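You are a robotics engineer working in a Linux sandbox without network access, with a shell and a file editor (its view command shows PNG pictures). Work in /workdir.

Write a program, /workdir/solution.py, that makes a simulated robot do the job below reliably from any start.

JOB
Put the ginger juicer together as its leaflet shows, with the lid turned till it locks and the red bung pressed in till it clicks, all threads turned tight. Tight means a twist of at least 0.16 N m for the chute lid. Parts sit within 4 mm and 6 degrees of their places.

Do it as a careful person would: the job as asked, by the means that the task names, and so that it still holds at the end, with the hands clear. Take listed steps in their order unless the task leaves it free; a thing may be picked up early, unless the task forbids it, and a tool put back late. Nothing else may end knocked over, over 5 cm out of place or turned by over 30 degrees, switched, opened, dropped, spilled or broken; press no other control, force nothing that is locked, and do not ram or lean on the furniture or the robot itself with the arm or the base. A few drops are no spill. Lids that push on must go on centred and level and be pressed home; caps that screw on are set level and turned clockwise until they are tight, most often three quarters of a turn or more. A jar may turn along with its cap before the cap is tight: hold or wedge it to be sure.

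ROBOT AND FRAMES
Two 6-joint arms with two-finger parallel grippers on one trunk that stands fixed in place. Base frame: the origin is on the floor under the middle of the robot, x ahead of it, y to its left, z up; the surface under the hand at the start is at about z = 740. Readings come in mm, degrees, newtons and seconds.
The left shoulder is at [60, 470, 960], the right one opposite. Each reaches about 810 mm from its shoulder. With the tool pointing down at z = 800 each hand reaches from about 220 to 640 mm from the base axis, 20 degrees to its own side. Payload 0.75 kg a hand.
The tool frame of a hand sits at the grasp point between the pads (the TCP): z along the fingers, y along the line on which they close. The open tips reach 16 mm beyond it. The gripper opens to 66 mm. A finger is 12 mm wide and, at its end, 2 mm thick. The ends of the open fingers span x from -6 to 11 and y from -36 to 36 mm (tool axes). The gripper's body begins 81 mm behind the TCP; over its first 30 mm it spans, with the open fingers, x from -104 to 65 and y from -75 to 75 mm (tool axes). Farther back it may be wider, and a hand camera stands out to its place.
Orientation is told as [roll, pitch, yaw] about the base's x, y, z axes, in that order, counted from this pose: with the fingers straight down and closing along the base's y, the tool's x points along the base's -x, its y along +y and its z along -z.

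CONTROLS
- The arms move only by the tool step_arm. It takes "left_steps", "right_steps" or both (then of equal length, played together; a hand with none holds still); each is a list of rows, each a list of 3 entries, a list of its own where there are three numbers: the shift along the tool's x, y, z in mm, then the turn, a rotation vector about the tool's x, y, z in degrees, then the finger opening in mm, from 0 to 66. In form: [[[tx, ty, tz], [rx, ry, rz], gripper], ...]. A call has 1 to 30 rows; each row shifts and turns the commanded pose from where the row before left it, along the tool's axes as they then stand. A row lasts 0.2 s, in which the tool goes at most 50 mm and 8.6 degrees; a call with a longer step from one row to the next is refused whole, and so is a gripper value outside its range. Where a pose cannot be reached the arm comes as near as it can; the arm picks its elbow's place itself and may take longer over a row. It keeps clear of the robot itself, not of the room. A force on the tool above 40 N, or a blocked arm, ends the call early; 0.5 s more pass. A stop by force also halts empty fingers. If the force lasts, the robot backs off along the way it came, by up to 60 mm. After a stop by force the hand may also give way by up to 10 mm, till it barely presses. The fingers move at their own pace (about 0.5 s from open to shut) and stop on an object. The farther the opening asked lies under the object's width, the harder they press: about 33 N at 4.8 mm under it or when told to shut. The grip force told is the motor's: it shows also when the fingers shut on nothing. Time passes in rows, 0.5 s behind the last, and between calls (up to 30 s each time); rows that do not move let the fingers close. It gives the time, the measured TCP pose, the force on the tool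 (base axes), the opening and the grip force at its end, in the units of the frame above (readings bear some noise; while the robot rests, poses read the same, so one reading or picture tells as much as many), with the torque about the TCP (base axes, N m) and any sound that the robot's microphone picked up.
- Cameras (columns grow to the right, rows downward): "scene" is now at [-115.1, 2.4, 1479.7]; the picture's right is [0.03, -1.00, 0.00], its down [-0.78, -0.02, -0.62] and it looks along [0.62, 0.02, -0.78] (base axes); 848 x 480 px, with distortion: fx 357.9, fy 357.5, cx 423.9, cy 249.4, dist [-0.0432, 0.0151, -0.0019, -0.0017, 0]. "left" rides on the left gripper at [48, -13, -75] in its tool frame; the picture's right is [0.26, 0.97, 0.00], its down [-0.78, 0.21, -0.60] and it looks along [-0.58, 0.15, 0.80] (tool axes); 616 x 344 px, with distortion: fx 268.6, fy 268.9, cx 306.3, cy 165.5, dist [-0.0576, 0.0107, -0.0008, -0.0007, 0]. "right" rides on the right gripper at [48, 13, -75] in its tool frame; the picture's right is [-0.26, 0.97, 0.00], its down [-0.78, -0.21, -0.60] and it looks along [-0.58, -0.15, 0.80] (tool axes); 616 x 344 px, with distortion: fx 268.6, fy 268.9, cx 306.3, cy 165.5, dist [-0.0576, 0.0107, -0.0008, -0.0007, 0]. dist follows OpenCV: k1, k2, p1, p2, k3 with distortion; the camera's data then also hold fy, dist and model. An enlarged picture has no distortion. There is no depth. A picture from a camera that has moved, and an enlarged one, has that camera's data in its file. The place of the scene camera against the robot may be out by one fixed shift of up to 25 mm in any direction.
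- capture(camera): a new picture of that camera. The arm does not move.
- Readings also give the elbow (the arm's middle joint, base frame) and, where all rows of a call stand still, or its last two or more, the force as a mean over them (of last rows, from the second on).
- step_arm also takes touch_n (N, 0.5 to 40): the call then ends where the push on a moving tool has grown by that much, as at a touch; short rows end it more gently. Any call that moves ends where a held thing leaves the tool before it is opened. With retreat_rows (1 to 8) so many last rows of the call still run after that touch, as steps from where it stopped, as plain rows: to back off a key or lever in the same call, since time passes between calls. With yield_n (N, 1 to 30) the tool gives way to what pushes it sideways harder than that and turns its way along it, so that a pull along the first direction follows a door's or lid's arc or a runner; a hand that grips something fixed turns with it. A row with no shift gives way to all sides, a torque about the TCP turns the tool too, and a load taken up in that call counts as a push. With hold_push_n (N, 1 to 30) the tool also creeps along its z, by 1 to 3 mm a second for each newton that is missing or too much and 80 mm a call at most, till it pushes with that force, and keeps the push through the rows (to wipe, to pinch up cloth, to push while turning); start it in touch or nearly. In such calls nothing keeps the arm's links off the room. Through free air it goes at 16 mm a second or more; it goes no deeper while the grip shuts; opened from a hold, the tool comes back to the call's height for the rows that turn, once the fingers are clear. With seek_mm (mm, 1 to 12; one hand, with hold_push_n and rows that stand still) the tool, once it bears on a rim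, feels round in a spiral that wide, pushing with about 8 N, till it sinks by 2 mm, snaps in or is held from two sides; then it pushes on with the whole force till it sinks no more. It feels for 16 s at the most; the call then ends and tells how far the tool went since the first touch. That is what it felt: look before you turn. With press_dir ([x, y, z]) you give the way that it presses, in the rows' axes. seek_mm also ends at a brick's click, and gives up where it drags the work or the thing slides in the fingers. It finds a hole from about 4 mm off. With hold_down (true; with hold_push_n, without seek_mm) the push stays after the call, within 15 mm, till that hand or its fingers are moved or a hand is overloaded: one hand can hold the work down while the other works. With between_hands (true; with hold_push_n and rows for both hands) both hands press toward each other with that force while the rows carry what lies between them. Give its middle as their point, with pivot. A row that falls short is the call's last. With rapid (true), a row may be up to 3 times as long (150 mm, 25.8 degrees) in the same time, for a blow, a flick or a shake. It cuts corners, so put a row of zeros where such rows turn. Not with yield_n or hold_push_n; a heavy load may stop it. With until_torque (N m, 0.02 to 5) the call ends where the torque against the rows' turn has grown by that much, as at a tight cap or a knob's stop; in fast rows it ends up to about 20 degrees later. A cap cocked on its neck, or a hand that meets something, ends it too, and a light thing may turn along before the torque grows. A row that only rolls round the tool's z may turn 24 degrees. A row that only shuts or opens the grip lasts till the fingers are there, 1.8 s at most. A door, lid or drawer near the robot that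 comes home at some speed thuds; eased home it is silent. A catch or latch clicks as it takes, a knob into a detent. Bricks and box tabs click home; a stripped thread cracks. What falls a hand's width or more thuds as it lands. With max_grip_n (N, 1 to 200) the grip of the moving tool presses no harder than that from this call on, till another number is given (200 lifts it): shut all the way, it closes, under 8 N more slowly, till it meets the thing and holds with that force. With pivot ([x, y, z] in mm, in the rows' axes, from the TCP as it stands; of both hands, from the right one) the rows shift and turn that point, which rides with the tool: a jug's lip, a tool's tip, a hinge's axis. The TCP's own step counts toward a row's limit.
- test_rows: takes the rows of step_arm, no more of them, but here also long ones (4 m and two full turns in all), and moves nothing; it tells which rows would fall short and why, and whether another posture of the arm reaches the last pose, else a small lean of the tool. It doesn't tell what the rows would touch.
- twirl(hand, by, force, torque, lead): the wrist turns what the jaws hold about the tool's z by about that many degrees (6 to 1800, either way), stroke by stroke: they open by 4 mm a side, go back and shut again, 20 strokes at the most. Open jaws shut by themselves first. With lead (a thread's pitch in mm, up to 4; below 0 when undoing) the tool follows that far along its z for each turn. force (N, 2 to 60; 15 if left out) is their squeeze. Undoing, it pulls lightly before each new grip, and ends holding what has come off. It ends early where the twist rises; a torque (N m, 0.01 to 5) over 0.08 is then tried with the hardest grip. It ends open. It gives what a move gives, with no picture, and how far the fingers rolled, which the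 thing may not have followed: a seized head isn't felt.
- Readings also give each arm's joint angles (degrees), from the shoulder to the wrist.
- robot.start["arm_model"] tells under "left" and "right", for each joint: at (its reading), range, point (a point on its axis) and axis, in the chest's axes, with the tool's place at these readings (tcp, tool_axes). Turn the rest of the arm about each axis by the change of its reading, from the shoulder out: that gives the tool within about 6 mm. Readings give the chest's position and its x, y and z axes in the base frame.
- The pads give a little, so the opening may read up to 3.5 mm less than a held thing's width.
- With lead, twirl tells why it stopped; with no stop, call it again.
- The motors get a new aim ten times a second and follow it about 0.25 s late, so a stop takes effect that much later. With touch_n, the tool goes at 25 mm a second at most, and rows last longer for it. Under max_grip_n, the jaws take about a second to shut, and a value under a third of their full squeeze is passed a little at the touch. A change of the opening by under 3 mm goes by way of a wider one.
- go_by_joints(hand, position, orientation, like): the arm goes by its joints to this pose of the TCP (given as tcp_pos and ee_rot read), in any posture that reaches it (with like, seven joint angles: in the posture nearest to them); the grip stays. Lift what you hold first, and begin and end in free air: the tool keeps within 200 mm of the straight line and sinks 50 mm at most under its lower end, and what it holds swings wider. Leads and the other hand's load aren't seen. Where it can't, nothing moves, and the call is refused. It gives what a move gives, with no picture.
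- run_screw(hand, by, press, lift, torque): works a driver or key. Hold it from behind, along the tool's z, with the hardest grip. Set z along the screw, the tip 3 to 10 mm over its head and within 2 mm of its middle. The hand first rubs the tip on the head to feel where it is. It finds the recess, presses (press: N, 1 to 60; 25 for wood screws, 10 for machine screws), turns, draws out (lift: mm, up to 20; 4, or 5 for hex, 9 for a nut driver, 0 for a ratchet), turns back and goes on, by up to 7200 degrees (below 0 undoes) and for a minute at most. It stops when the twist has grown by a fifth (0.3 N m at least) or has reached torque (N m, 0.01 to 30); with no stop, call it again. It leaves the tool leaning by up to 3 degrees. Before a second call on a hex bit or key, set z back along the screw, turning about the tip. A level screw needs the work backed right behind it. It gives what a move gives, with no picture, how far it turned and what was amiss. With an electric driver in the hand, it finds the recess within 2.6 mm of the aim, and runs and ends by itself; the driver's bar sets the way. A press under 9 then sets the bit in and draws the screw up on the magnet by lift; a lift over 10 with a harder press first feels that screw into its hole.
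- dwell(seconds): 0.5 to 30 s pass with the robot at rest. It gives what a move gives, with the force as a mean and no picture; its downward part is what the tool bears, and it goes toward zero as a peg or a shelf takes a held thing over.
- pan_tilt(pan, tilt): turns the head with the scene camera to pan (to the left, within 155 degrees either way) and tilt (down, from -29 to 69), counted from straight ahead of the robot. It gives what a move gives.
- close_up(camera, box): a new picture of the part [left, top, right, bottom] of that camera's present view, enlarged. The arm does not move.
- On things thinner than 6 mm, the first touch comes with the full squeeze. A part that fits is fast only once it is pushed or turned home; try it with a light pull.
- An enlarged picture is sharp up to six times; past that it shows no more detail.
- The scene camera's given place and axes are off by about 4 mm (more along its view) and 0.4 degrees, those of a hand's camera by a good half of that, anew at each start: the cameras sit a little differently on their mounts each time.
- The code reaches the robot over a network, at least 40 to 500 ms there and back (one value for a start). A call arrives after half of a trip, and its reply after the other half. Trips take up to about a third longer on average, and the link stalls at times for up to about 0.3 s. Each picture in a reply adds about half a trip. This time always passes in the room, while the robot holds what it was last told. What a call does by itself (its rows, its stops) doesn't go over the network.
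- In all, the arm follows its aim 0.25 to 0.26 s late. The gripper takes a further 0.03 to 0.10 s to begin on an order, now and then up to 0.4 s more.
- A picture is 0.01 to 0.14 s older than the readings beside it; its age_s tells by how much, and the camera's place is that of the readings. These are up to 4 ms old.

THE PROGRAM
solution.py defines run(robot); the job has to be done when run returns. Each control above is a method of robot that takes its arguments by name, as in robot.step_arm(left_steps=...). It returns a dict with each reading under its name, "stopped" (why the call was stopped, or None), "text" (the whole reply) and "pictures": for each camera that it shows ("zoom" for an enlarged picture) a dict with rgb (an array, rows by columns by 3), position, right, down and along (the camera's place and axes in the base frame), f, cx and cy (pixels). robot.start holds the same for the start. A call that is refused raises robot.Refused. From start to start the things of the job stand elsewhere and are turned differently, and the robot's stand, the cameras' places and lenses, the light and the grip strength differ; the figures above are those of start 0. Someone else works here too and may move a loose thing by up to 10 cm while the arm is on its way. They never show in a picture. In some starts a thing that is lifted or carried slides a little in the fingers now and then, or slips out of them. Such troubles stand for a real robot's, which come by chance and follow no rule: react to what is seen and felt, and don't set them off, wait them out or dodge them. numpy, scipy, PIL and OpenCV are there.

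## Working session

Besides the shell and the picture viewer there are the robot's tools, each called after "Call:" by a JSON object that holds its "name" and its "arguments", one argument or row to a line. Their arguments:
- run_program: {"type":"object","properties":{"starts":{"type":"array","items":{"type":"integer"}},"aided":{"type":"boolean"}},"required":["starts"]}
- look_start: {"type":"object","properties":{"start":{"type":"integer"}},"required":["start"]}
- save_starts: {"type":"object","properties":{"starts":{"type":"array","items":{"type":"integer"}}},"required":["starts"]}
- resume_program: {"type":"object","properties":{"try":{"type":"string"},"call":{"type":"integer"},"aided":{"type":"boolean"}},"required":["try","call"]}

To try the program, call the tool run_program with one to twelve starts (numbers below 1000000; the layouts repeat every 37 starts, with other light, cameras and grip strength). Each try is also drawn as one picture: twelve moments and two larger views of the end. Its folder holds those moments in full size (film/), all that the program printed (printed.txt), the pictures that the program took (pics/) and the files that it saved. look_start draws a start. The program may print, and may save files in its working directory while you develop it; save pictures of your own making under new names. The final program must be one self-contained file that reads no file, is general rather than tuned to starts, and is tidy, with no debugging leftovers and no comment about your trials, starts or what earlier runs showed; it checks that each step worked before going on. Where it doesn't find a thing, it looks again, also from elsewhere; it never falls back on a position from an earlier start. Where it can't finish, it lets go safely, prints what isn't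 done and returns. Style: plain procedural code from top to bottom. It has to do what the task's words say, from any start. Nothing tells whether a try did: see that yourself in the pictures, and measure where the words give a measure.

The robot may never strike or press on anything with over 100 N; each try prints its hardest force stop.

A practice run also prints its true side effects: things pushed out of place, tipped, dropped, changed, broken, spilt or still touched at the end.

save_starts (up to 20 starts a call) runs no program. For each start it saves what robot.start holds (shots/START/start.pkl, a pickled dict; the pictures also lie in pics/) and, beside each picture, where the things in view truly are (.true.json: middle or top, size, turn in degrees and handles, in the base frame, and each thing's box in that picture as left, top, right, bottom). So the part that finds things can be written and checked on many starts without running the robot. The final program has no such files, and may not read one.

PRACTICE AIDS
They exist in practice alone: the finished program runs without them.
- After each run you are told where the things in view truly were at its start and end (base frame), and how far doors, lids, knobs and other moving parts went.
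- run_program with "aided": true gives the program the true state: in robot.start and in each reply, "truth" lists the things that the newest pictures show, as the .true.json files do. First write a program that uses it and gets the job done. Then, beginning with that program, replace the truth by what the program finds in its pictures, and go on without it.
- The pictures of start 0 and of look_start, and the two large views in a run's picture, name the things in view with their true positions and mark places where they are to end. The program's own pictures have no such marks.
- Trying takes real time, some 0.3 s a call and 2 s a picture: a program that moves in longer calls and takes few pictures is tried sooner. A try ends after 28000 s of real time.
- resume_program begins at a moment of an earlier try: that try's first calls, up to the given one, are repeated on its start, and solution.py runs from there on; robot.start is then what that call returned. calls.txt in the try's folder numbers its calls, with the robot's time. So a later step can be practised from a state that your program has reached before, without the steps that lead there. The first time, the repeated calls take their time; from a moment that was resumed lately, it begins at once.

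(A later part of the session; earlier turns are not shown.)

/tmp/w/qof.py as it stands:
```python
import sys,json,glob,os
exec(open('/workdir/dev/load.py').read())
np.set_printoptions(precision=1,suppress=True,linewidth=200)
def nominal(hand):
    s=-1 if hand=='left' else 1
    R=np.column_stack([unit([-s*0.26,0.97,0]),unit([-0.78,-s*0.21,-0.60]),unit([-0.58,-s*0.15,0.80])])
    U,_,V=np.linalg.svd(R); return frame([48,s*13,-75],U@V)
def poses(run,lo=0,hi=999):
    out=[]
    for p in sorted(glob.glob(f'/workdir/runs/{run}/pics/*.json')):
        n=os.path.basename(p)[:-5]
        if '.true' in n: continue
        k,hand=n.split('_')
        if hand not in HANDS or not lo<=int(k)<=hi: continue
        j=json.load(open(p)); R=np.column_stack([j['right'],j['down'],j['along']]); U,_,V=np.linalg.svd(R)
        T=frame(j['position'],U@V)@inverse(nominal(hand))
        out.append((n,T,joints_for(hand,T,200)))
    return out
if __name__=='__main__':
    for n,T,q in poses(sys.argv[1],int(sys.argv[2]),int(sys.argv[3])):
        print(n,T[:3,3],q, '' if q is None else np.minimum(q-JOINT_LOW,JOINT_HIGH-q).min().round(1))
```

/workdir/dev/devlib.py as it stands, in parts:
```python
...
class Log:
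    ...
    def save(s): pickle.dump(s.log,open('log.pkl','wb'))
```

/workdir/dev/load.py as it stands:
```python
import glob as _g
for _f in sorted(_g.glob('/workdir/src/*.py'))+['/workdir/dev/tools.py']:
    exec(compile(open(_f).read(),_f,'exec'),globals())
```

Call:
{"name": "run_program", "arguments": {
  "starts": [1026,1013,1036,1038,1045,1050,1051,1055,1059,1061,1063,1064]
}}

```text
start 1026: the program ran to its end; ended at 892 s after 448 calls; force stops 0; side effects: none; picture: runs/052_start1026/film.png
truly, at the start (base frame, mm): juicer base middle [525.0, -49.0, 816.0], turned -172.0 degrees; juice cup middle [676.0, -184.0, 768.0], turned 103.0 degrees; froth sieve middle [316.0, 4.0, 764.0], turned 48.0 degrees; pulp cup middle [473.0, -267.0, 788.0], turned 108.0 degrees; juicing bowl middle [560.0, 147.0, 783.0], turned 109.0 degrees; wiper cage middle [426.0, 235.0, 777.0], turned -89.0 degrees; strainer screen middle [317.0, 116.0, 779.0], turned 118.0 degrees; juicer auger middle [336.0, 325.0, 773.0], turned 60.0 degrees; feed hopper middle [389.0, -224.0, 768.0], turned -90.0 degrees; ginger pusher middle [448.0, -450.0, 791.0], turned -3.0 degrees; spout bung middle [356.0, -406.0, 769.0], turned -89.0 degrees; chute lid middle [550.0, -457.0, 778.0], turned -163.0 degrees; bung holder middle [356.0, -406.0, 759.0], turned -89.0 degrees; juicer prep board middle [466.0, -79.0, 746.0], turned -89.0 degrees
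truly, at the end (base frame, mm): juicer base middle [525.0, -49.0, 816.0], turned -172.0 degrees; juice cup middle [622.0, -33.0, 798.0], turned 75.0 degrees; froth sieve middle [622.0, -35.0, 832.0], turned 74.0 degrees; pulp cup middle [427.0, -59.0, 798.0], turned -144.0 degrees; juicing bowl middle [526.0, -57.0, 883.0], turned -171.0 degrees; wiper cage middle [522.0, -48.0, 882.0], turned -15.0 degrees; strainer screen middle [522.0, -47.0, 884.0], turned 110.0 degrees; juicer auger middle [524.0, -46.0, 885.0], turned -51.0 degrees; feed hopper middle [523.0, -48.0, 957.0], turned -178.0 degrees; ginger pusher middle [522.0, -49.0, 956.0], turned -51.0 degrees; spout bung middle [600.0, -36.0, 889.0], turned 8.0 degrees; chute lid middle [523.0, -47.0, 931.0], turned 143.0 degrees; bung holder middle [355.0, -406.0, 759.0], turned -89.0 degrees
The juicer is put together.

start 1013: the program ran to its end; ended at 749 s after 407 calls; force stops 0; side effects: none; picture: runs/052_start1013/film.png
truly, at the start (base frame, mm): juicer base middle [448.0, 26.0, 816.0], turned -16.0 degrees; juice cup middle [536.0, -194.0, 788.0], turned -94.0 degrees; froth sieve middle [318.0, -189.0, 764.0], turned 70.0 degrees; pulp cup middle [324.0, -277.0, 788.0], turned -166.0 degrees; juicing bowl middle [536.0, 239.0, 783.0], turned -91.0 degrees; wiper cage middle [397.0, 332.0, 777.0], turned 104.0 degrees; strainer screen middle [395.0, 176.0, 779.0], turned -91.0 degrees; juicer auger middle [304.0, 353.0, 780.0], turned 106.0 degrees; feed hopper middle [373.0, -437.0, 756.0], turned 160.0 degrees; ginger pusher middle [581.0, -125.0, 791.0], turned -179.0 degrees; spout bung middle [304.0, -347.0, 769.0], turned -91.0 degrees; chute lid middle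 [536.0, -430.0, 774.0], turned 95.0 degrees; juicer prep board middle [426.0, -25.0, 746.0], turned -91.0 degrees; bung holder middle [304.0, -347.0, 759.0], turned -91.0 degrees
truly, at the end (base frame, mm): juicer base middle [448.0, 26.0, 816.0], turned -16.0 degrees; juice cup middle [352.0, 52.0, 798.0], turned -48.0 degrees; froth sieve middle [351.0, 53.0, 832.0], turned 162.0 degrees; pulp cup middle [542.0, -3.0, 798.0], turned 103.0 degrees; juicing bowl middle [448.0, 35.0, 883.0], turned -17.0 degrees; wiper cage middle [446.0, 26.0, 882.0], turned 164.0 degrees; strainer screen middle [447.0, 26.0, 884.0], turned -37.0 degrees; feed hopper middle [445.0, 26.0, 957.0], turned 126.0 degrees; ginger pusher middle [446.0, 26.0, 956.0], turned -166.0 degrees; spout bung middle [372.0, 48.0, 889.0], turned -2.0 degrees; chute lid middle [446.0, 25.0, 931.0], turned 45.0 degrees; bung holder middle [304.0, -348.0, 759.0], turned -91.0 degrees
Stepping back: the pusher is not where it was
Stepping back: the hopper is not where it was
The juicer is put together.

start 1036: the program ran to its end; ended at 1096 s after 569 calls; force stops 0; side effects: none; picture: runs/052_start1036/film.png
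truly, at the start (base frame, mm): juicer base middle [476.0, 58.0, 816.0], turned -177.0 degrees; juice cup middle [626.0, -222.0, 788.0], turned 3.0 degrees; froth sieve middle [320.0, -246.0, 764.0], turned 24.0 degrees; pulp cup middle [453.0, -217.0, 788.0], turned 36.0 degrees; juicing bowl middle [563.0, 306.0, 783.0], turned -169.0 degrees; wiper cage middle [353.0, 392.0, 772.0], turned 102.0 degrees; strainer screen middle [564.0, -71.0, 779.0], turned 175.0 degrees; juicer auger middle [359.0, 233.0, 780.0], turned 164.0 degrees; feed hopper middle [334.0, -126.0, 768.0], turned 143.0 degrees; ginger pusher middle [426.0, -60.0, 791.0], turned -14.0 degrees; spout bung middle [356.0, -342.0, 769.0], turned -91.0 degrees; chute lid middle [450.0, -417.0, 775.0], turned 62.0 degrees; bung holder middle [356.0, -342.0, 759.0], turned -91.0 degrees; juicer prep board middle [479.0, -20.0, 746.0], turned -91.0 degrees
truly, at the end (base frame, mm): juicer base middle [476.0, 58.0, 816.0], turned -177.0 degrees; juice cup middle [576.0, 63.0, 798.0], turned 66.0 degrees; froth sieve middle [575.0, 63.0, 832.0], turned 155.0 degrees; pulp cup middle [378.0, 56.0, 798.0], turned 74.0 degrees; juicing bowl middle [478.0, 52.0, 883.0], turned -177.0 degrees; wiper cage middle [475.0, 62.0, 882.0], turned 26.0 degrees; strainer screen middle [475.0, 61.0, 884.0], turned -169.0 degrees; feed hopper middle [476.0, 61.0, 957.0], turned 160.0 degrees; ginger pusher middle [476.0, 60.0, 956.0], turned -42.0 degrees; spout bung middle [553.0, 66.0, 889.0], turned -80.0 degrees; chute lid middle [476.0, 62.0, 931.0], turned 24.0 degrees; bung holder middle [356.0, -342.0, 759.0], turned -91.0 degrees
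Stepping back: a move was stopped: stopped in row 5 (right hand): the held thing left the tool; the commanded pose is now the measured one
Stepping back: the sieve is not in the hand
Stepping back: the auger is not where it was
Stepping back: a move was stopped: stopped in row 9 (left hand): the held thing left the tool; the commanded pose is now the measured one
The juicer is put together.

start 1038: the program ran to its end; ended at 644 s after 397 calls; force stops 0; side effects: none; picture: runs/052_start1038/film.png
truly, at the start (base frame, mm): juicer base middle [552.0, -24.0, 816.0], turned -54.0 degrees; juice cup middle [580.0, -243.0, 788.0], turned -91.0 degrees; froth sieve middle [459.0, -425.0, 752.0], turned -145.0 degrees; pulp cup middle [360.0, -202.0, 788.0], turned 94.0 degrees; juicing bowl middle [603.0, 246.0, 783.0], turned 6.0 degrees; wiper cage middle [421.0, 349.0, 777.0], turned -36.0 degrees; strainer screen middle [404.0, 195.0, 779.0], turned 46.0 degrees; juicer auger middle [289.0, 371.0, 773.0], turned -167.0 degrees; feed hopper middle [328.0, -30.0, 768.0], turned 110.0 degrees; ginger pusher middle [308.0, -274.0, 791.0], turned 76.0 degrees; spout bung middle [353.0, -341.0, 769.0], turned -91.0 degrees; chute lid middle [574.0, -360.0, 778.0], turned 84.0 degrees; juicer prep board middle [472.0, -17.0, 746.0], turned -91.0 degrees; bung holder middle [353.0, -341.0, 759.0], turned -91.0 degrees
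truly, at the end (base frame, mm): juicer base middle [552.0, -24.0, 816.0], turned -54.0 degrees; juice cup middle [492.0, 57.0, 798.0], turned -36.0 degrees; froth sieve middle [491.0, 57.0, 832.0], turned -51.0 degrees; pulp cup middle [608.0, -106.0, 798.0], turned -11.0 degrees; juicing bowl middle [555.0, -19.0, 883.0], turned -55.0 degrees; wiper cage middle [548.0, -24.0, 882.0], turned -122.0 degrees; strainer screen middle [548.0, -25.0, 884.0], turned 138.0 degrees; juicer auger middle [549.0, -25.0, 885.0], turned 7.0 degrees; feed hopper middle [547.0, -25.0, 957.0], turned 178.0 degrees; ginger pusher middle [546.0, -24.0, 956.0], turned -168.0 degrees; spout bung middle [504.0, 38.0, 889.0], turned 80.0 degrees; chute lid middle [548.0, -25.0, 931.0], turned 20.0 degrees; bung holder middle [353.0, -341.0, 759.0], turned -91.0 degrees
The juicer is put together.

start 1045: the program ran to its end; ended at 814 s after 483 calls; force stops 0; side effects: none; picture: runs/052_start1045/film.png
truly, at the start (base frame, mm): juicer base middle [593.0, 80.0, 816.0], turned -90.0 degrees; juice cup middle [725.0, -130.0, 782.0], turned -4.0 degrees; froth sieve middle [470.0, -106.0, 764.0], turned 34.0 degrees; pulp cup middle [367.0, -334.0, 781.0], turned 173.0 degrees; juicing bowl middle [661.0, 290.0, 783.0], turned 2.0 degrees; wiper cage middle [420.0, 139.0, 777.0], turned -65.0 degrees; strainer screen middle [420.0, 294.0, 779.0], turned 90.0 degrees; juicer auger middle [515.0, 450.0, 780.0], turned -135.0 degrees; feed hopper middle [477.0, 16.0, 768.0], turned -36.0 degrees; ginger pusher middle [502.0, -322.0, 779.0], turned 122.0 degrees; spout bung middle [415.0, -245.0, 769.0], turned -90.0 degrees; chute lid middle [621.0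, -275.0, 778.0], turned -16.0 degrees; bung holder middle [415.0, -245.0, 759.0], turned -90.0 degrees; juicer prep board middle [530.0, 80.0, 746.0], turned -90.0 degrees
truly, at the end (base frame, mm): juicer base middle [592.0, 80.0, 816.0], turned -90.0 degrees; juice cup middle [591.0, 179.0, 798.0], turned 1.0 degrees; froth sieve middle [591.0, 179.0, 832.0], turned 63.0 degrees; pulp cup middle [591.0, -18.0, 798.0], turned 127.0 degrees; juicing bowl middle [599.0, 82.0, 883.0], turned -92.0 degrees; wiper cage middle [588.0, 82.0, 882.0], turned -145.0 degrees; strainer screen middle [589.0, 81.0, 884.0], turned 167.0 degrees; feed hopper middle [589.0, 82.0, 957.0], turned -72.0 degrees; ginger pusher middle [590.0, 82.0, 956.0], turned 114.0 degrees; spout bung middle [592.0, 158.0, 889.0], turned 44.0 degrees; chute lid middle [589.0, 81.0, 931.0], turned -172.0 degrees
The juicer is put together.

start 1050: the program ran to its end; ended at 616 s after 388 calls; force stops 0; side effects: none; picture: runs/052_start1050/film.png
truly, at the start (base frame, mm): juicer base middle [448.0, 26.0, 816.0], turned -16.0 degrees; juice cup middle [535.0, -194.0, 788.0], turned -94.0 degrees; froth sieve middle [318.0, -189.0, 764.0], turned 70.0 degrees; pulp cup middle [324.0, -277.0, 788.0], turned -166.0 degrees; juicing bowl middle [536.0, 239.0, 783.0], turned -91.0 degrees; wiper cage middle [397.0, 332.0, 777.0], turned 104.0 degrees; strainer screen middle [395.0, 176.0, 779.0], turned -91.0 degrees; juicer auger middle [304.0, 353.0, 780.0], turned 106.0 degrees; feed hopper middle [372.0, -437.0, 756.0], turned 160.0 degrees; ginger pusher middle [581.0, -125.0, 791.0], turned -179.0 degrees; spout bung middle [304.0, -348.0, 769.0],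 turned -91.0 degrees; chute lid middle [536.0, -430.0, 774.0], turned 95.0 degrees; juicer prep board middle [426.0, -25.0, 746.0], turned -91.0 degrees; bung holder middle [304.0, -348.0, 759.0], turned -91.0 degrees
truly, at the end (base frame, mm): juicer base middle [448.0, 26.0, 816.0], turned -16.0 degrees; juice cup middle [352.0, 52.0, 798.0], turned -90.0 degrees; froth sieve middle [352.0, 53.0, 832.0], turned 165.0 degrees; pulp cup middle [543.0, -3.0, 798.0], turned 133.0 degrees; juicing bowl middle [448.0, 34.0, 883.0], turned -17.0 degrees; wiper cage middle [447.0, 25.0, 882.0], turned 0.0 degrees; strainer screen middle [447.0, 25.0, 884.0], turned -82.0 degrees; feed hopper middle [446.0, 26.0, 957.0], turned 114.0 degrees; ginger pusher middle [446.0, 26.0, 956.0], turned -170.0 degrees; spout bung middle [372.0, 47.0, 889.0], turned -2.0 degrees; chute lid middle [446.0, 25.0, 931.0], turned 34.0 degrees; bung holder middle [305.0, -348.0, 759.0], turned -91.0 degrees
The juicer is put together.

start 1051: the program ran to its end; ended at 764 s after 447 calls; force stops 0; side effects: none; picture: runs/052_start1051/film.png
truly, at the start (base frame, mm): juicer base middle [554.0, 6.0, 816.0], turned 100.0 degrees; juice cup middle [592.0, -192.0, 788.0], turned -130.0 degrees; froth sieve middle [550.0, -434.0, 752.0], turned 10.0 degrees; pulp cup middle [472.0, -223.0, 788.0], turned -136.0 degrees; juicing bowl middle [634.0, 293.0, 783.0], turned -162.0 degrees; wiper cage middle [356.0, 82.0, 777.0], turned 141.0 degrees; strainer screen middle [323.0, 381.0, 774.0], turned -97.0 degrees; juicer auger middle [322.0, 260.0, 780.0], turned -62.0 degrees; feed hopper middle [387.0, -48.0, 768.0], turned -150.0 degrees; ginger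 pusher middle [319.0, -176.0, 791.0], turned 179.0 degrees; spout bung middle [365.0, -345.0, 769.0], turned -90.0 degrees; chute lid middle [580.0, -335.0, 778.0], turned -90.0 degrees; juicer prep board middle [480.0, -20.0, 746.0], turned -90.0 degrees; bung holder middle [365.0, -345.0, 759.0], turned -90.0 degrees
truly, at the end (base frame, mm): juicer base middle [554.0, 6.0, 816.0], turned 100.0 degrees; juice cup middle [573.0, -91.0, 798.0], turned -110.0 degrees; froth sieve middle [573.0, -92.0, 832.0], turned 22.0 degrees; pulp cup middle [540.0, 103.0, 798.0], turned -95.0 degrees; juicing bowl middle [546.0, 3.0, 883.0], turned 99.0 degrees; wiper cage middle [555.0, 6.0, 882.0], turned 136.0 degrees; strainer screen middle [554.0, 7.0, 884.0], turned -59.0 degrees; feed hopper middle [555.0, 7.0, 957.0], turned -91.0 degrees; ginger pusher middle [556.0, 7.0, 956.0], turned -77.0 degrees; spout bung middle [568.0, -70.0, 889.0], turned -165.0 degrees; chute lid middle [555.0, 6.0, 931.0], turned 44.0 degrees; bung holder middle [365.0, -345.0, 759.0], turned -90.0 degrees
Stepping back: the sieve is not in the hand
The juicer is put together.

start 1055: the program ran to its end; ended at 844 s after 411 calls; force stops 0; side effects: none; picture: runs/052_start1055/film.png
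truly, at the start (base frame, mm): juicer base middle [493.0, 130.0, 816.0], turned -90.0 degrees; juice cup middle [623.0, 193.0, 782.0], turned -38.0 degrees; froth sieve middle [420.0, -95.0, 764.0], turned -120.0 degrees; pulp cup middle [272.0, 30.0, 788.0], turned -125.0 degrees; juicing bowl middle [535.0, 396.0, 783.0], turned -90.0 degrees; wiper cage middle [357.0, 317.0, 777.0], turned 83.0 degrees; strainer screen middle [319.0, 179.0, 779.0], turned -96.0 degrees; juicer auger middle [312.0, 480.0, 780.0], turned 8.0 degrees; feed hopper middle [376.0, 71.0, 768.0], turned -60.0 degrees; ginger pusher middle [466.0, -294.0, 779.0], turned -92.0 degrees; spout bung middle [315.0, -195.0, 769.0], turned -90.0 degrees; chute lid middle [532.0, -77.0, 778.0], turned -93.0 degrees; bung holder middle [315.0, -195.0, 759.0], turned -90.0 degrees; juicer prep board middle [430.0, 130.0, 746.0], turned -90.0 degrees
truly, at the end (base frame, mm): juicer base middle [493.0, 130.0, 816.0], turned -90.0 degrees; juice cup middle [490.0, 228.0, 798.0], turned -126.0 degrees; froth sieve middle [490.0, 228.0, 832.0], turned -140.0 degrees; pulp cup middle [491.0, 32.0, 798.0], turned 169.0 degrees; juicing bowl middle [499.0, 132.0, 883.0], turned -91.0 degrees; wiper cage middle [490.0, 131.0, 882.0], turned 72.0 degrees; strainer screen middle [489.0, 131.0, 884.0], turned -90.0 degrees; feed hopper middle [490.0, 130.0, 957.0], turned -60.0 degrees; ginger pusher middle [489.0, 130.0, 956.0], turned -108.0 degrees; spout bung middle [491.0, 208.0, 889.0], turned -131.0 degrees; chute lid middle [489.0, 131.0, 931.0], turned 115.0 degrees
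Stepping back: the pulp cup is not where it was
The juicer is put together.

start 1059: the program ran to its end; ended at 690 s after 413 calls; force stops 0; side effects: none; picture: runs/052_start1059/film.png
truly, at the start (base frame, mm): juicer base middle [508.0, 28.0, 816.0], turned -93.0 degrees; juice cup middle [322.0, -71.0, 788.0], turned 67.0 degrees; froth sieve middle [398.0, 34.0, 764.0], turned 87.0 degrees; pulp cup middle [334.0, -374.0, 781.0], turned 152.0 degrees; juicing bowl middle [480.0, 292.0, 783.0], turned 151.0 degrees; wiper cage middle [400.0, 450.0, 771.0], turned 104.0 degrees; strainer screen middle [390.0, 139.0, 779.0], turned 12.0 degrees; juicer auger middle [314.0, 261.0, 780.0], turned 71.0 degrees; feed hopper middle [283.0, 56.0, 768.0], turned -55.0 degrees; ginger pusher middle [496.0, -376.0, 779.0], turned 118.0 degrees; spout bung middle [300.0, -285.0, 769.0], turned -91.0 degrees; chute lid middle [515.0, -281.0, 778.0], turned -91.0 degrees; juicer prep board middle [423.0, 37.0, 746.0], turned -91.0 degrees; bung holder middle [300.0, -285.0, 759.0], turned -91.0 degrees
truly, at the end (base frame, mm): juicer base middle [508.0, 28.0, 816.0], turned -93.0 degrees; juice cup middle [511.0, 127.0, 798.0], turned 99.0 degrees; froth sieve middle [512.0, 127.0, 832.0], turned -80.0 degrees; pulp cup middle [501.0, -70.0, 798.0], turned 153.0 degrees; juicing bowl middle [514.0, 30.0, 883.0], turned -93.0 degrees; wiper cage middle [503.0, 29.0, 882.0], turned -7.0 degrees; strainer screen middle [503.0, 28.0, 884.0], turned 35.0 degrees; juicer auger middle [506.0, 28.0, 885.0], turned 149.0 degrees; feed hopper middle [505.0, 28.0, 957.0], turned 33.0 degrees; ginger pusher middle [504.0, 27.0, 956.0],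 turned -105.0 degrees; spout bung middle [508.0, 106.0, 889.0], turned 5.0 degrees; chute lid middle [504.0, 29.0, 931.0], turned 152.0 degrees; bung holder middle [301.0, -287.0, 759.0], turned -91.0 degrees
Stepping back: the lid is not where it was
The juicer is put together.

start 1061: the program ran to its end; ended at 866 s after 443 calls; force stops 0; side effects: none; picture: runs/052_start1061/film.png
truly, at the start (base frame, mm): juicer base middle [492.0, 148.0, 816.0], turned -173.0 degrees; juice cup middle [620.0, -36.0, 788.0], turned -171.0 degrees; froth sieve middle [354.0, -116.0, 764.0], turned -30.0 degrees; pulp cup middle [455.0, -147.0, 788.0], turned -151.0 degrees; juicing bowl middle [619.0, 461.0, 783.0], turned 7.0 degrees; wiper cage middle [400.0, 304.0, 777.0], turned 28.0 degrees; strainer screen middle [554.0, 323.0, 779.0], turned -65.0 degrees; juicer auger middle [324.0, 462.0, 780.0], turned -36.0 degrees; feed hopper middle [342.0, 9.0, 768.0], turned 44.0 degrees; ginger pusher middle [496.0, -38.0, 791.0], turned -42.0 degrees; spout bung middle [372.0, -216.0, 769.0], turned -88.0 degrees; chute lid middle [503.0, -289.0, 774.0], turned 59.0 degrees; juicer prep board middle [478.0, 112.0, 746.0], turned -88.0 degrees; bung holder middle [372.0, -216.0, 759.0], turned -88.0 degrees
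truly, at the end (base frame, mm): juicer base middle [492.0, 148.0, 816.0], turned -173.0 degrees; juice cup middle [590.0, 163.0, 798.0], turned 138.0 degrees; froth sieve middle [590.0, 162.0, 832.0], turned 22.0 degrees; pulp cup middle [394.0, 139.0, 798.0], turned -58.0 degrees; juicing bowl middle [494.0, 143.0, 883.0], turned -173.0 degrees; wiper cage middle [491.0, 153.0, 882.0], turned 86.0 degrees; strainer screen middle [491.0, 152.0, 884.0], turned -90.0 degrees; feed hopper middle [491.0, 153.0, 957.0], turned 60.0 degrees; ginger pusher middle [491.0, 153.0, 956.0], turned -30.0 degrees; spout bung middle [568.0, 161.0, 889.0], turned 42.0 degrees; chute lid middle [492.0, 152.0, 931.0], turned 0.0 degrees
Stepping back: a move was stopped: stopped in row 10 (left hand): the held thing left the tool; the commanded pose is now the measured one
The juicer is put together.

start 1063: the program ran to its end; ended at 1862 s after 1037 calls; force stops 0; side effects: none; picture: runs/052_start1063/film.png
truly, at the start (base frame, mm): juicer base middle [525.0, -49.0, 816.0], turned -172.0 degrees; juice cup middle [676.0, -184.0, 768.0], turned 103.0 degrees; froth sieve middle [316.0, 4.0, 764.0], turned 48.0 degrees; pulp cup middle [473.0, -267.0, 788.0], turned 108.0 degrees; juicing bowl middle [560.0, 147.0, 783.0], turned 109.0 degrees; wiper cage middle [426.0, 235.0, 777.0], turned -89.0 degrees; strainer screen middle [317.0, 116.0, 779.0], turned 118.0 degrees; juicer auger middle [336.0, 325.0, 773.0], turned 60.0 degrees; feed hopper middle [389.0, -224.0, 768.0], turned -90.0 degrees; ginger pusher middle [448.0, -450.0, 791.0], turned -3.0 degrees; spout bung middle [356.0, -406.0, 769.0], turned -89.0 degrees; chute lid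 middle [550.0, -457.0, 778.0], turned -163.0 degrees; bung holder middle [356.0, -406.0, 759.0], turned -89.0 degrees; juicer prep board middle [466.0, -79.0, 746.0], turned -89.0 degrees
truly, at the end (base frame, mm): juicer base middle [524.0, -49.0, 816.0], turned -172.0 degrees; juice cup middle [621.0, -33.0, 798.0], turned 73.0 degrees; froth sieve middle [621.0, -32.0, 832.0], turned 77.0 degrees; pulp cup middle [427.0, -59.0, 798.0], turned -144.0 degrees; juicing bowl middle [525.0, -56.0, 883.0], turned -170.0 degrees; wiper cage middle [426.0, 235.0, 777.0], turned -89.0 degrees; strainer screen middle [317.0, 115.0, 779.0], turned 118.0 degrees; juicer auger middle [335.0, 326.0, 772.0], turned 60.0 degrees; feed hopper middle [389.0, -224.0, 768.0], turned -90.0 degrees; ginger pusher middle [448.0, -450.0, 791.0], turned -3.0 degrees; spout bung middle [602.0, -153.0, 763.0], turned 2.0 degrees; chute lid middle [550.0, -457.0, 778.0], turned -163.0 degrees; bung holder middle [355.0, -406.0, 759.0], turned -89.0 degrees
Stepping back: the hand cannot bring the bung to its place
Stepping back: the hand cannot bring the bung to its place
Stepping back: the hand cannot bring the bung to its place
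Stepping back: the hand cannot bring the bung to its place
Stepping back: the hand cannot bring the bung to its place
Stepping back: the hand cannot bring the bung to its place
Stepping back: the bung does not go down
Stepping back: the hand cannot bring the bung to its place
Stepping back: the hand cannot bring the bung to its place
Stepping back: the bung does not go down
Stepping back: the hand cannot bring the bung to its place
Stepping back: the hand cannot bring the bung to its place
Stepping back: the bung does not go down
Stepping back: the bung does not go down
Stepping back: the bung does not go down
Stepping back: the bung does not go down
Stepping back: the hand cannot bring the bung to its place
Stepping back: the bung does not go down
Stepping back: the hand cannot bring the bung to its place
Not done: mount the bung, fasten the bung, mount the cage, mount the strainer, mount the auger, mount the lid, fasten the lid, mount the hopper, mount the pusher

start 1064: the program ran to its end; ended at 884 s after 499 calls; force stops 0; side effects: none; picture: runs/052_start1064/film.png
truly, at the start (base frame, mm): juicer base middle [593.0, 32.0, 816.0], turned -91.0 degrees; juice cup middle [716.0, -149.0, 783.0], turned 95.0 degrees; froth sieve middle [430.0, -201.0, 764.0], turned 44.0 degrees; pulp cup middle [460.0, -96.0, 788.0], turned 114.0 degrees; juicing bowl middle [715.0, 345.0, 781.0], turned 172.0 degrees; wiper cage middle [462.0, 43.0, 777.0], turned 53.0 degrees; strainer screen middle [498.0, 233.0, 779.0], turned -91.0 degrees; juicer auger middle [535.0, 314.0, 780.0], turned -78.0 degrees; feed hopper middle [403.0, 160.0, 768.0], turned -46.0 degrees; ginger pusher middle [553.0, -187.0, 791.0], turned 93.0 degrees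; spout bung middle [411.0, -291.0, 769.0], turned -91.0 degrees; chute lid middle [641.0, -373.0, 774.0], turned -8.0 degrees; bung holder middle [411.0, -291.0, 759.0], turned -91.0 degrees; juicer prep board middle [530.0, 32.0, 746.0], turned -91.0 degrees
truly, at the end (base frame, mm): juicer base middle [593.0, 32.0, 816.0], turned -91.0 degrees; juice cup middle [592.0, 130.0, 798.0], turned 69.0 degrees; froth sieve middle [592.0, 129.0, 832.0], turned -138.0 degrees; pulp cup middle [588.0, -67.0, 798.0], turned 93.0 degrees; juicing bowl middle [599.0, 33.0, 883.0], turned -91.0 degrees; wiper cage middle [589.0, 33.0, 882.0], turned -9.0 degrees; strainer screen middle [589.0, 33.0, 884.0], turned -10.0 degrees; juicer auger middle [590.0, 31.0, 885.0], turned -29.0 degrees; feed hopper middle [588.0, 32.0, 957.0], turned -122.0 degrees; ginger pusher middle [589.0, 31.0, 956.0], turned 157.0 degrees; spout bung middle [590.0, 109.0, 889.0], turned -3.0 degrees; chute lid middle [589.0, 32.0, 931.0], turned -113.0 degrees
The juicer is put together.
```

```bash
cd /tmp/w; export OMP_NUM_THREADS=1 OPENBLAS_NUM_THREADS=1; python qof.py 052_start1063 200 520 | awk '{print}' | cut -c1-110 | head -130; echo; python qof.py 052_start1026 200 300 | cut -c1-110 | head -50
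```

```text
201_right [635.  -53.7 847.4] [ 30.9  61.8  38.4  26.4  44.  147.5] 7.2
205_right [639.7 -56.3 881.9] [ 30.4  61.1  33.3  24.6  49.5 150. ] 7.9
211_left [610.7 156.9 850. ] [-18.   58.6  44.2 -43.2  68.6 -94.6] 10.4
213_left [606.5 156.4 821.6] [-18.   61.   45.1 -44.4  67.4 -91.6] 8.0
218_left [607.6 157.2 835.6] [-18.1  59.5  45.1 -43.5  68.  -92.9] 9.5
222_left [528.7  -0.3 950.3] [-54.8  55.4  31.3  36.2  70.9 126.7] 7.3
227_left [530.7  -0.6 938.9] [-54.7  55.8  32.8  37.   69.3 125.1] 8.8
231_left [530.5  -0.7 926. ] [-54.8  55.1  36.7  38.   66.3 122.9] 12.7
233_left [530.2  -0.3 909. ] [-54.7  55.3  39.7  38.8  63.8 120.6] 13.7
237_left [530.3  -0.5 948.5] [-54.8  54.6  33.5  37.2  69.  124.4] 9.5
244_right [ 354.1 -392.2  819.7] [ 36.5  18.8 126.1 -41.6  58.1 -41.3] 38.9
246_right [ 355.2 -392.7  796.8] [ 36.1  22.7 126.1 -43.   54.9 -39. ] 38.9
250_right [ 353.4 -391.4  809.7] [ 36.6  20.6 126.  -41.8  57.  -40.4] 39.0
253_right [589.7 -38.5 930.6] [  41.8   49.    45.3  -11.9   49.8 -163.4] 5.6
257_right [589.5 -37.7 919.1] [  41.9   49.    47.7  -12.4   46.8 -163.1] 5.9
263_right [589.1 -38.  911.3] [  41.9   48.9   49.7  -13.3   44.7 -162.2] 6.8
269_right [590.5 -41.5 928.5] [ 36.   47.8  48.5  13.7  46.8 154.3] 14.7
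272_right [591.1 -43.4 917. ] [ 36.   48.5  49.   13.2  46.3 154.8] 14.2
277_right [593.8 -42.4 912.1] [ 35.8  48.6  50.4  14.7  43.7 154.2] 14.8
280_right [593.3 -43.3 922.1] [ 35.8  48.5  48.2  13.8  46.6 154.3] 14.7
290_right [591.2 -42.3 933.2] [ 36.9  47.4  48.2   9.   47.  163. ] 6.0
294_right [590.4 -42.6 917.4] [ 37.1  47.9  50.1   8.5  44.8 162.7] 6.3
302_right [592.1 -40.5 912.4] [ 36.9  47.8  51.8  10.2  41.7 162.1] 6.9
307_right [587.9 -41.4 927.6] [  40.6   45.7   53.1   -7.8   42.  -171.2] -2.2
311_right [589.1 -39.  917.3] [  40.7   47.9   50.3   -7.4   44.1 -171.4] -2.4
316_right [589.3 -38.7 911.8] [  40.7   48.    51.2   -7.8   42.8 -170.4] -1.4
319_right [589.8 -38.4 921.9] [  40.7   48.    49.2   -7.4   45.1 -171.3] -2.3
330_right [590.  -40.6 929.5] [  40.6   47.5   48.6   -7.7   46.3 -171.5] -2.5
335_right [588.8 -39.2 917.8] [  40.8   47.9   50.1   -7.8   44.5 -170.9] -1.9
341_right [590.3 -37.9 911.3] [  40.7   48.    51.5   -8.1   41.9 -170.3] -1.3
346_right [590.1 -43.4 928.4] [ 37.   46.8  50.3   9.   45.1 162.1] 6.9
350_right [590.  -42.6 914.4] [ 37.2  47.9  50.6   8.1  44.3 162.9] 6.1
358_right [591.4 -40.8 912.8] [ 37.1  47.7  51.8   9.1  42.  162.8] 6.2
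361_right [589.7 -43.  914. ] [ 37.1  47.8  50.9   8.6  44.1 162.6] 6.4
370_right [591.2 -43.1 930.2] [ 36.9  47.1  49.3   8.8  45.9 162.9] 6.1
374_right [591.6 -41.7 916.8] [ 37.1  48.2  49.6   8.5  44.8 162.7] 6.3
381_right [592.8 -41.1 912.7] [ 37.1  48.1  51.1   9.   42.5 162.4] 6.6
387_right [587.  -37.9 925.8] [  40.9   47.    50.4   -7.7   44.5 -170.4] -1.4
390_right [588.3 -39.  916.2] [  40.6   47.6   51.    -7.    43.4 -171.4] -2.4
395_right [590.1 -39.6 911.6] [  40.7   48.1   51.1   -8.1   42.8 -170.2] -1.2
398_right [590.  -39.7 920.8] [  40.7   48.    49.3   -7.7   45.2 -171. ] -2.0
410_right [589.3 -39.6 929.3] [  40.7   47.5   48.5   -7.5   46.5 -171.5] -2.5
413_right [588.4 -38.9 916.1] [  40.7   47.8   50.6   -7.4   43.9 -171.2] -2.2
418_right [589.3 -38.9 911.7] [  40.7   48.    51.2   -7.8   42.8 -170.5] -1.5
423_right [590.  -42.4 929.6] [ 37.   47.2  49.1   8.9  46.2 162.7] 6.3
426_right [590.8 -42.5 913.8] [ 37.2  48.2  50.2   8.3  44.5 162.7] 6.3
437_right [592.8 -41.  912.3] [ 37.   48.   51.5   9.6  42.  162.4] 6.6
440_right [590.2 -43.7 914.5] [ 37.   47.8  50.7   8.9  44.4 162.1] 6.9
449_right [590.3 -42.6 930.4] [ 37.   46.9  49.6   8.8  45.7 162.9] 6.1
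452_right [589.9 -43.2 914.4] [ 37.   47.8  50.8   8.9  44.3 162.1] 6.9
463_right [592.7 -40.8 912.3] [ 37.   48.   51.4   9.8  42.  162.2] 6.8
468_right [588.5 -39.1 924.5] [  40.6   47.4   49.9   -6.7   44.9 -171.9] -2.9
471_right [588.2 -39.5 916.4] [  40.6   47.5   51.3   -7.    43.3 -171.4] -2.4
478_right [590.  -38.  911.2] [  40.6   47.9   51.9   -7.3   41.5 -170.2] -1.2
481_right [587.7 -38.1 920.7] [  40.6   47.5   50.4   -6.3   44.2 -171.8] -2.8
493_right [588.1 -40.1 930. ] [  40.7   46.8   50.    -7.5   45.3 -171.2] -2.2
496_right [587.8 -39.2 915.4] [  40.7   47.9   50.6   -7.5   44.1 -170.9] -1.9
501_right [590.1 -37.9 911.3] [  40.7   48.1   51.3   -7.9   42.2 -170.2] -1.2
506_right [591.4 -44.6 925.9] [ 34.6  48.9  46.9  18.4  49.3 146.9] 20.1
509_right [591.1 -43.6 915.6] [ 34.8  49.5  47.5  18.5  48.3 146.3] 19.5
514_right [594.5 -42.4 911.1] [ 34.7  49.8  48.4  19.3  46.  146.1] 19.2
517_right [589.8 -42.1 926.6] [ 36.9  46.7  51.1  10.1  44.  162.3] 6.7
520_right [590.8 -42.3 917. ] [ 37.   47.7  50.7   9.1  44.  162.7] 6.3

201_left [532.3  -1.6 938. ] [-54.6  54.4  36.   37.6  66.3 125. ] 12.0
207_left [532.3   1.2 927.7] [-54.6  53.7  39.6  39.1  64.1 122.5] 15.3
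209_left [532.9  -0.5 909.8] [-54.6  55.   40.4  39.5  62.6 121.6] 14.0
213_left [533.2  -2.1 950.8] [-54.6  55.6  31.2  36.8  69.6 127.4] 7.2
220_right [ 353.9 -393.7  820.1] [ 36.3  18.1 127.  -42.2  57.1 -41.3] 38.0
221_right [ 353.9 -393.7  820. ] [ 36.3  18.2 127.  -42.2  57.1 -41.3] 38.0
223_right [ 352.5 -394.4  800.8] [ 37.5  21.8 128.  -46.2  54.9 -34.2] 37.0
227_right [ 352.  -393.7  813.3] [ 38.2  19.8 128.3 -46.3  56.7 -34. ] 36.7
230_right [589.9 -38.9 930.9] [  41.7   46.3   51.8  -13.1   42.6 -155.5] 13.5
233_right [589.7 -39.5 919.8] [  41.7   46.7   53.1  -13.9   41.  -155.2] 13.8
242_right [589.6 -38.6 910.7] [  42.    47.4   53.6  -15.2   40.1 -154. ] 15.0
246_right [588.4 -39.7 941.3] [  42.    45.6   51.1  -14.2   44.2 -155.8] 13.2
252_right [594.2 -93.9 892.7] [ 18.8  59.4  57.7  91.4  67.2 151.2] 9.6
255_right [593.4 -70.4 889.1] [ 21.1  61.7  53.6  91.2  65.1 153.9] 7.3
258_right [594.7 -47.6 886.5] [ 23.2  64.3  48.7  91.2  62.9 156. ] 4.7
262_right [593.1 -91.5 890.3] [ 19.   59.7  57.5  91.3  67.  151.5] 9.3
267_left [412.6 274.8 846.3] [-15.6  42.   79.5 -27.9  95.7 -35.9] 26.3
269_left [411.3 275.  823.4] [-15.6  44.3  80.3 -27.9  93.  -34.3] 24.7
275_left [412.3 274.1 836.3] [-15.7  42.6  80.3 -27.9  93.8 -35.3] 26.4
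277_left [488.9 -47.5 974.8] [ -45.3   44.9   45.8  -21.6   54.2 -143.6] 21.8
280_left [487.9 -48.8 960.8] [ -45.3   45.7   46.7  -22.5   53.2 -142.5] 22.7
285_left [486.7 -49.  943.9] [ -45.3   45.9   49.6  -23.9   50.4 -140.7] 23.1
287_left [486.3 -48.3 914.2] [ -45.2   47.    53.4  -25.9   46.1 -138. ] 22.0
291_left [488.9 -48.2 946.2] [ -45.2   45.8   49.5  -23.4   50.2 -141.5] 23.2
297_right [344.  101.6 849.2] [ 61.4  46.1  64.1  10.7  40.5 157. ] 12.0
300_right [344.  101.7 824.9] [ 61.4  48.4  64.5  11.4  38.2 156.3] 12.7
```

View /workdir/runs/052_start1063/film.png

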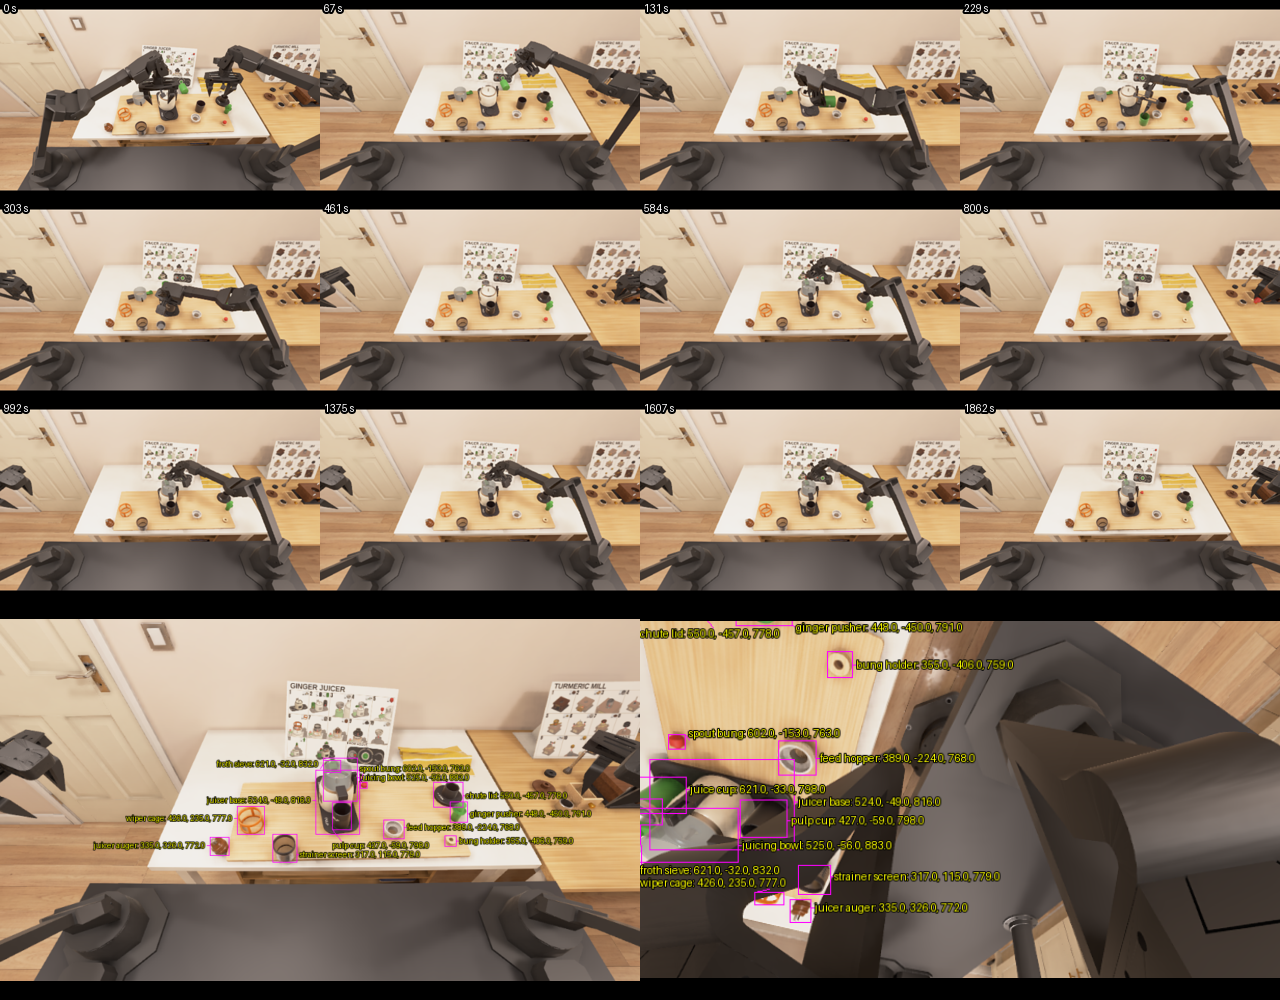

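```bash
cd /workdir/runs; python - <<'E'
from PIL import Image, ImageDraw
names=[('052_start1063',n) for n in('246_right','250_right','257_right','263_right','277_right','302_right','358_right','514_right')]+[('052_start1026',n) for n in('223_right','227_right','233_right','242_right')]
W=Image.new('RGB',(500*4,440*3))
for i,(r,n) in enumerate(names):
    im=Image.open(f'{r}/pics/{n}.png').convert('RGB').crop((180,20,430,240)).resize((500,440),Image.LANCZOS); d=ImageDraw.Draw(im); d.text((5,5),r[-4:]+' '+n,fill=(0,0,255))
    W.paste(im,((i%4)*500,(i//4)*440))
W.save('/tmp/w/v1063.png')
E
ls 052_start1063/pics | grep png | awk -F_ '$1>=244 && $1<=305' | tr '\n' ' '; awk '$1>=235 && $1<=310 {printf "%s:%s:%s  ", $1,$2,$4}' 052_start1063/calls.txt
```

```text
244_right.png 246_right.png 250_right.png 253_right.png 254_zoom.png 257_right.png 258_zoom.png 263_right.png 269_right.png 270_zoom.png 272_right.png 273_zoom.png 277_right.png 280_right.png 282_zoom.png 283_zoom.png 284_zoom.png 285_zoom.png 286_zoom.png 287_zoom.png 290_right.png 291_zoom.png 294_right.png 295_zoom.png 302_right.png 235:565.5:capture  236:567.2:step_arm  237:575.9:step_arm  238:582.9:step_arm  239:584.4:step_arm  240:584.8:capture  241:585.4:close_up  242:587.3:step_arm  243:587.7:capture  244:588.3:close_up  245:590.1:go_by_joints  246:591.2:go_by_joints  247:592.4:go_by_joints  248:592.7:capture  249:594.3:step_arm  250:595.5:step_arm  251:595.9:capture  252:603.2:step_arm  253:603.7:close_up  254:604.3:close_up  255:604.9:close_up  256:605.5:close_up  257:606.1:close_up  258:606.7:close_up  259:616.0:step_arm  260:616.5:capture  261:617.2:close_up  262:619.3:step_arm  263:620.4:go_by_joints  264:620.8:capture  265:621.3:close_up  266:623.0:go_by_joints  267:624.1:go_by_joints  268:625.2:go_by_joints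  269:626.3:go_by_joints  270:627.5:go_by_joints  271:628.6:go_by_joints  272:629.0:capture  273:630.5:step_arm  274:638.1:step_arm  275:645.0:step_arm  276:646.2:step_arm  277:646.6:capture  278:647.2:close_up  279:649.1:go_by_joints  280:649.5:capture  281:650.1:close_up  282:651.8:go_by_joints  283:652.9:go_by_joints  284:654.0:go_by_joints  285:654.5:capture  286:656.1:step_arm  287:657.5:step_arm  288:657.9:capture  289:665.3:step_arm  290:666.9:step_arm  291:667.2:close_up  292:667.9:close_up  293:668.5:close_up  294:669.2:close_up  295:669.8:close_up  296:670.5:close_up  297:679.8:step_arm  298:680.9:step_arm  299:681.3:capture  300:681.8:close_up  301:683.9:step_arm  302:685.0:go_by_joints  303:685.5:capture  304:686.1:close_up  305:687.9:go_by_joints  306:689.0:go_by_joints  307:690.1:go_by_joints  308:691.1:go_by_joints  309:691.5:capture  310:693.2:step_arm  
```

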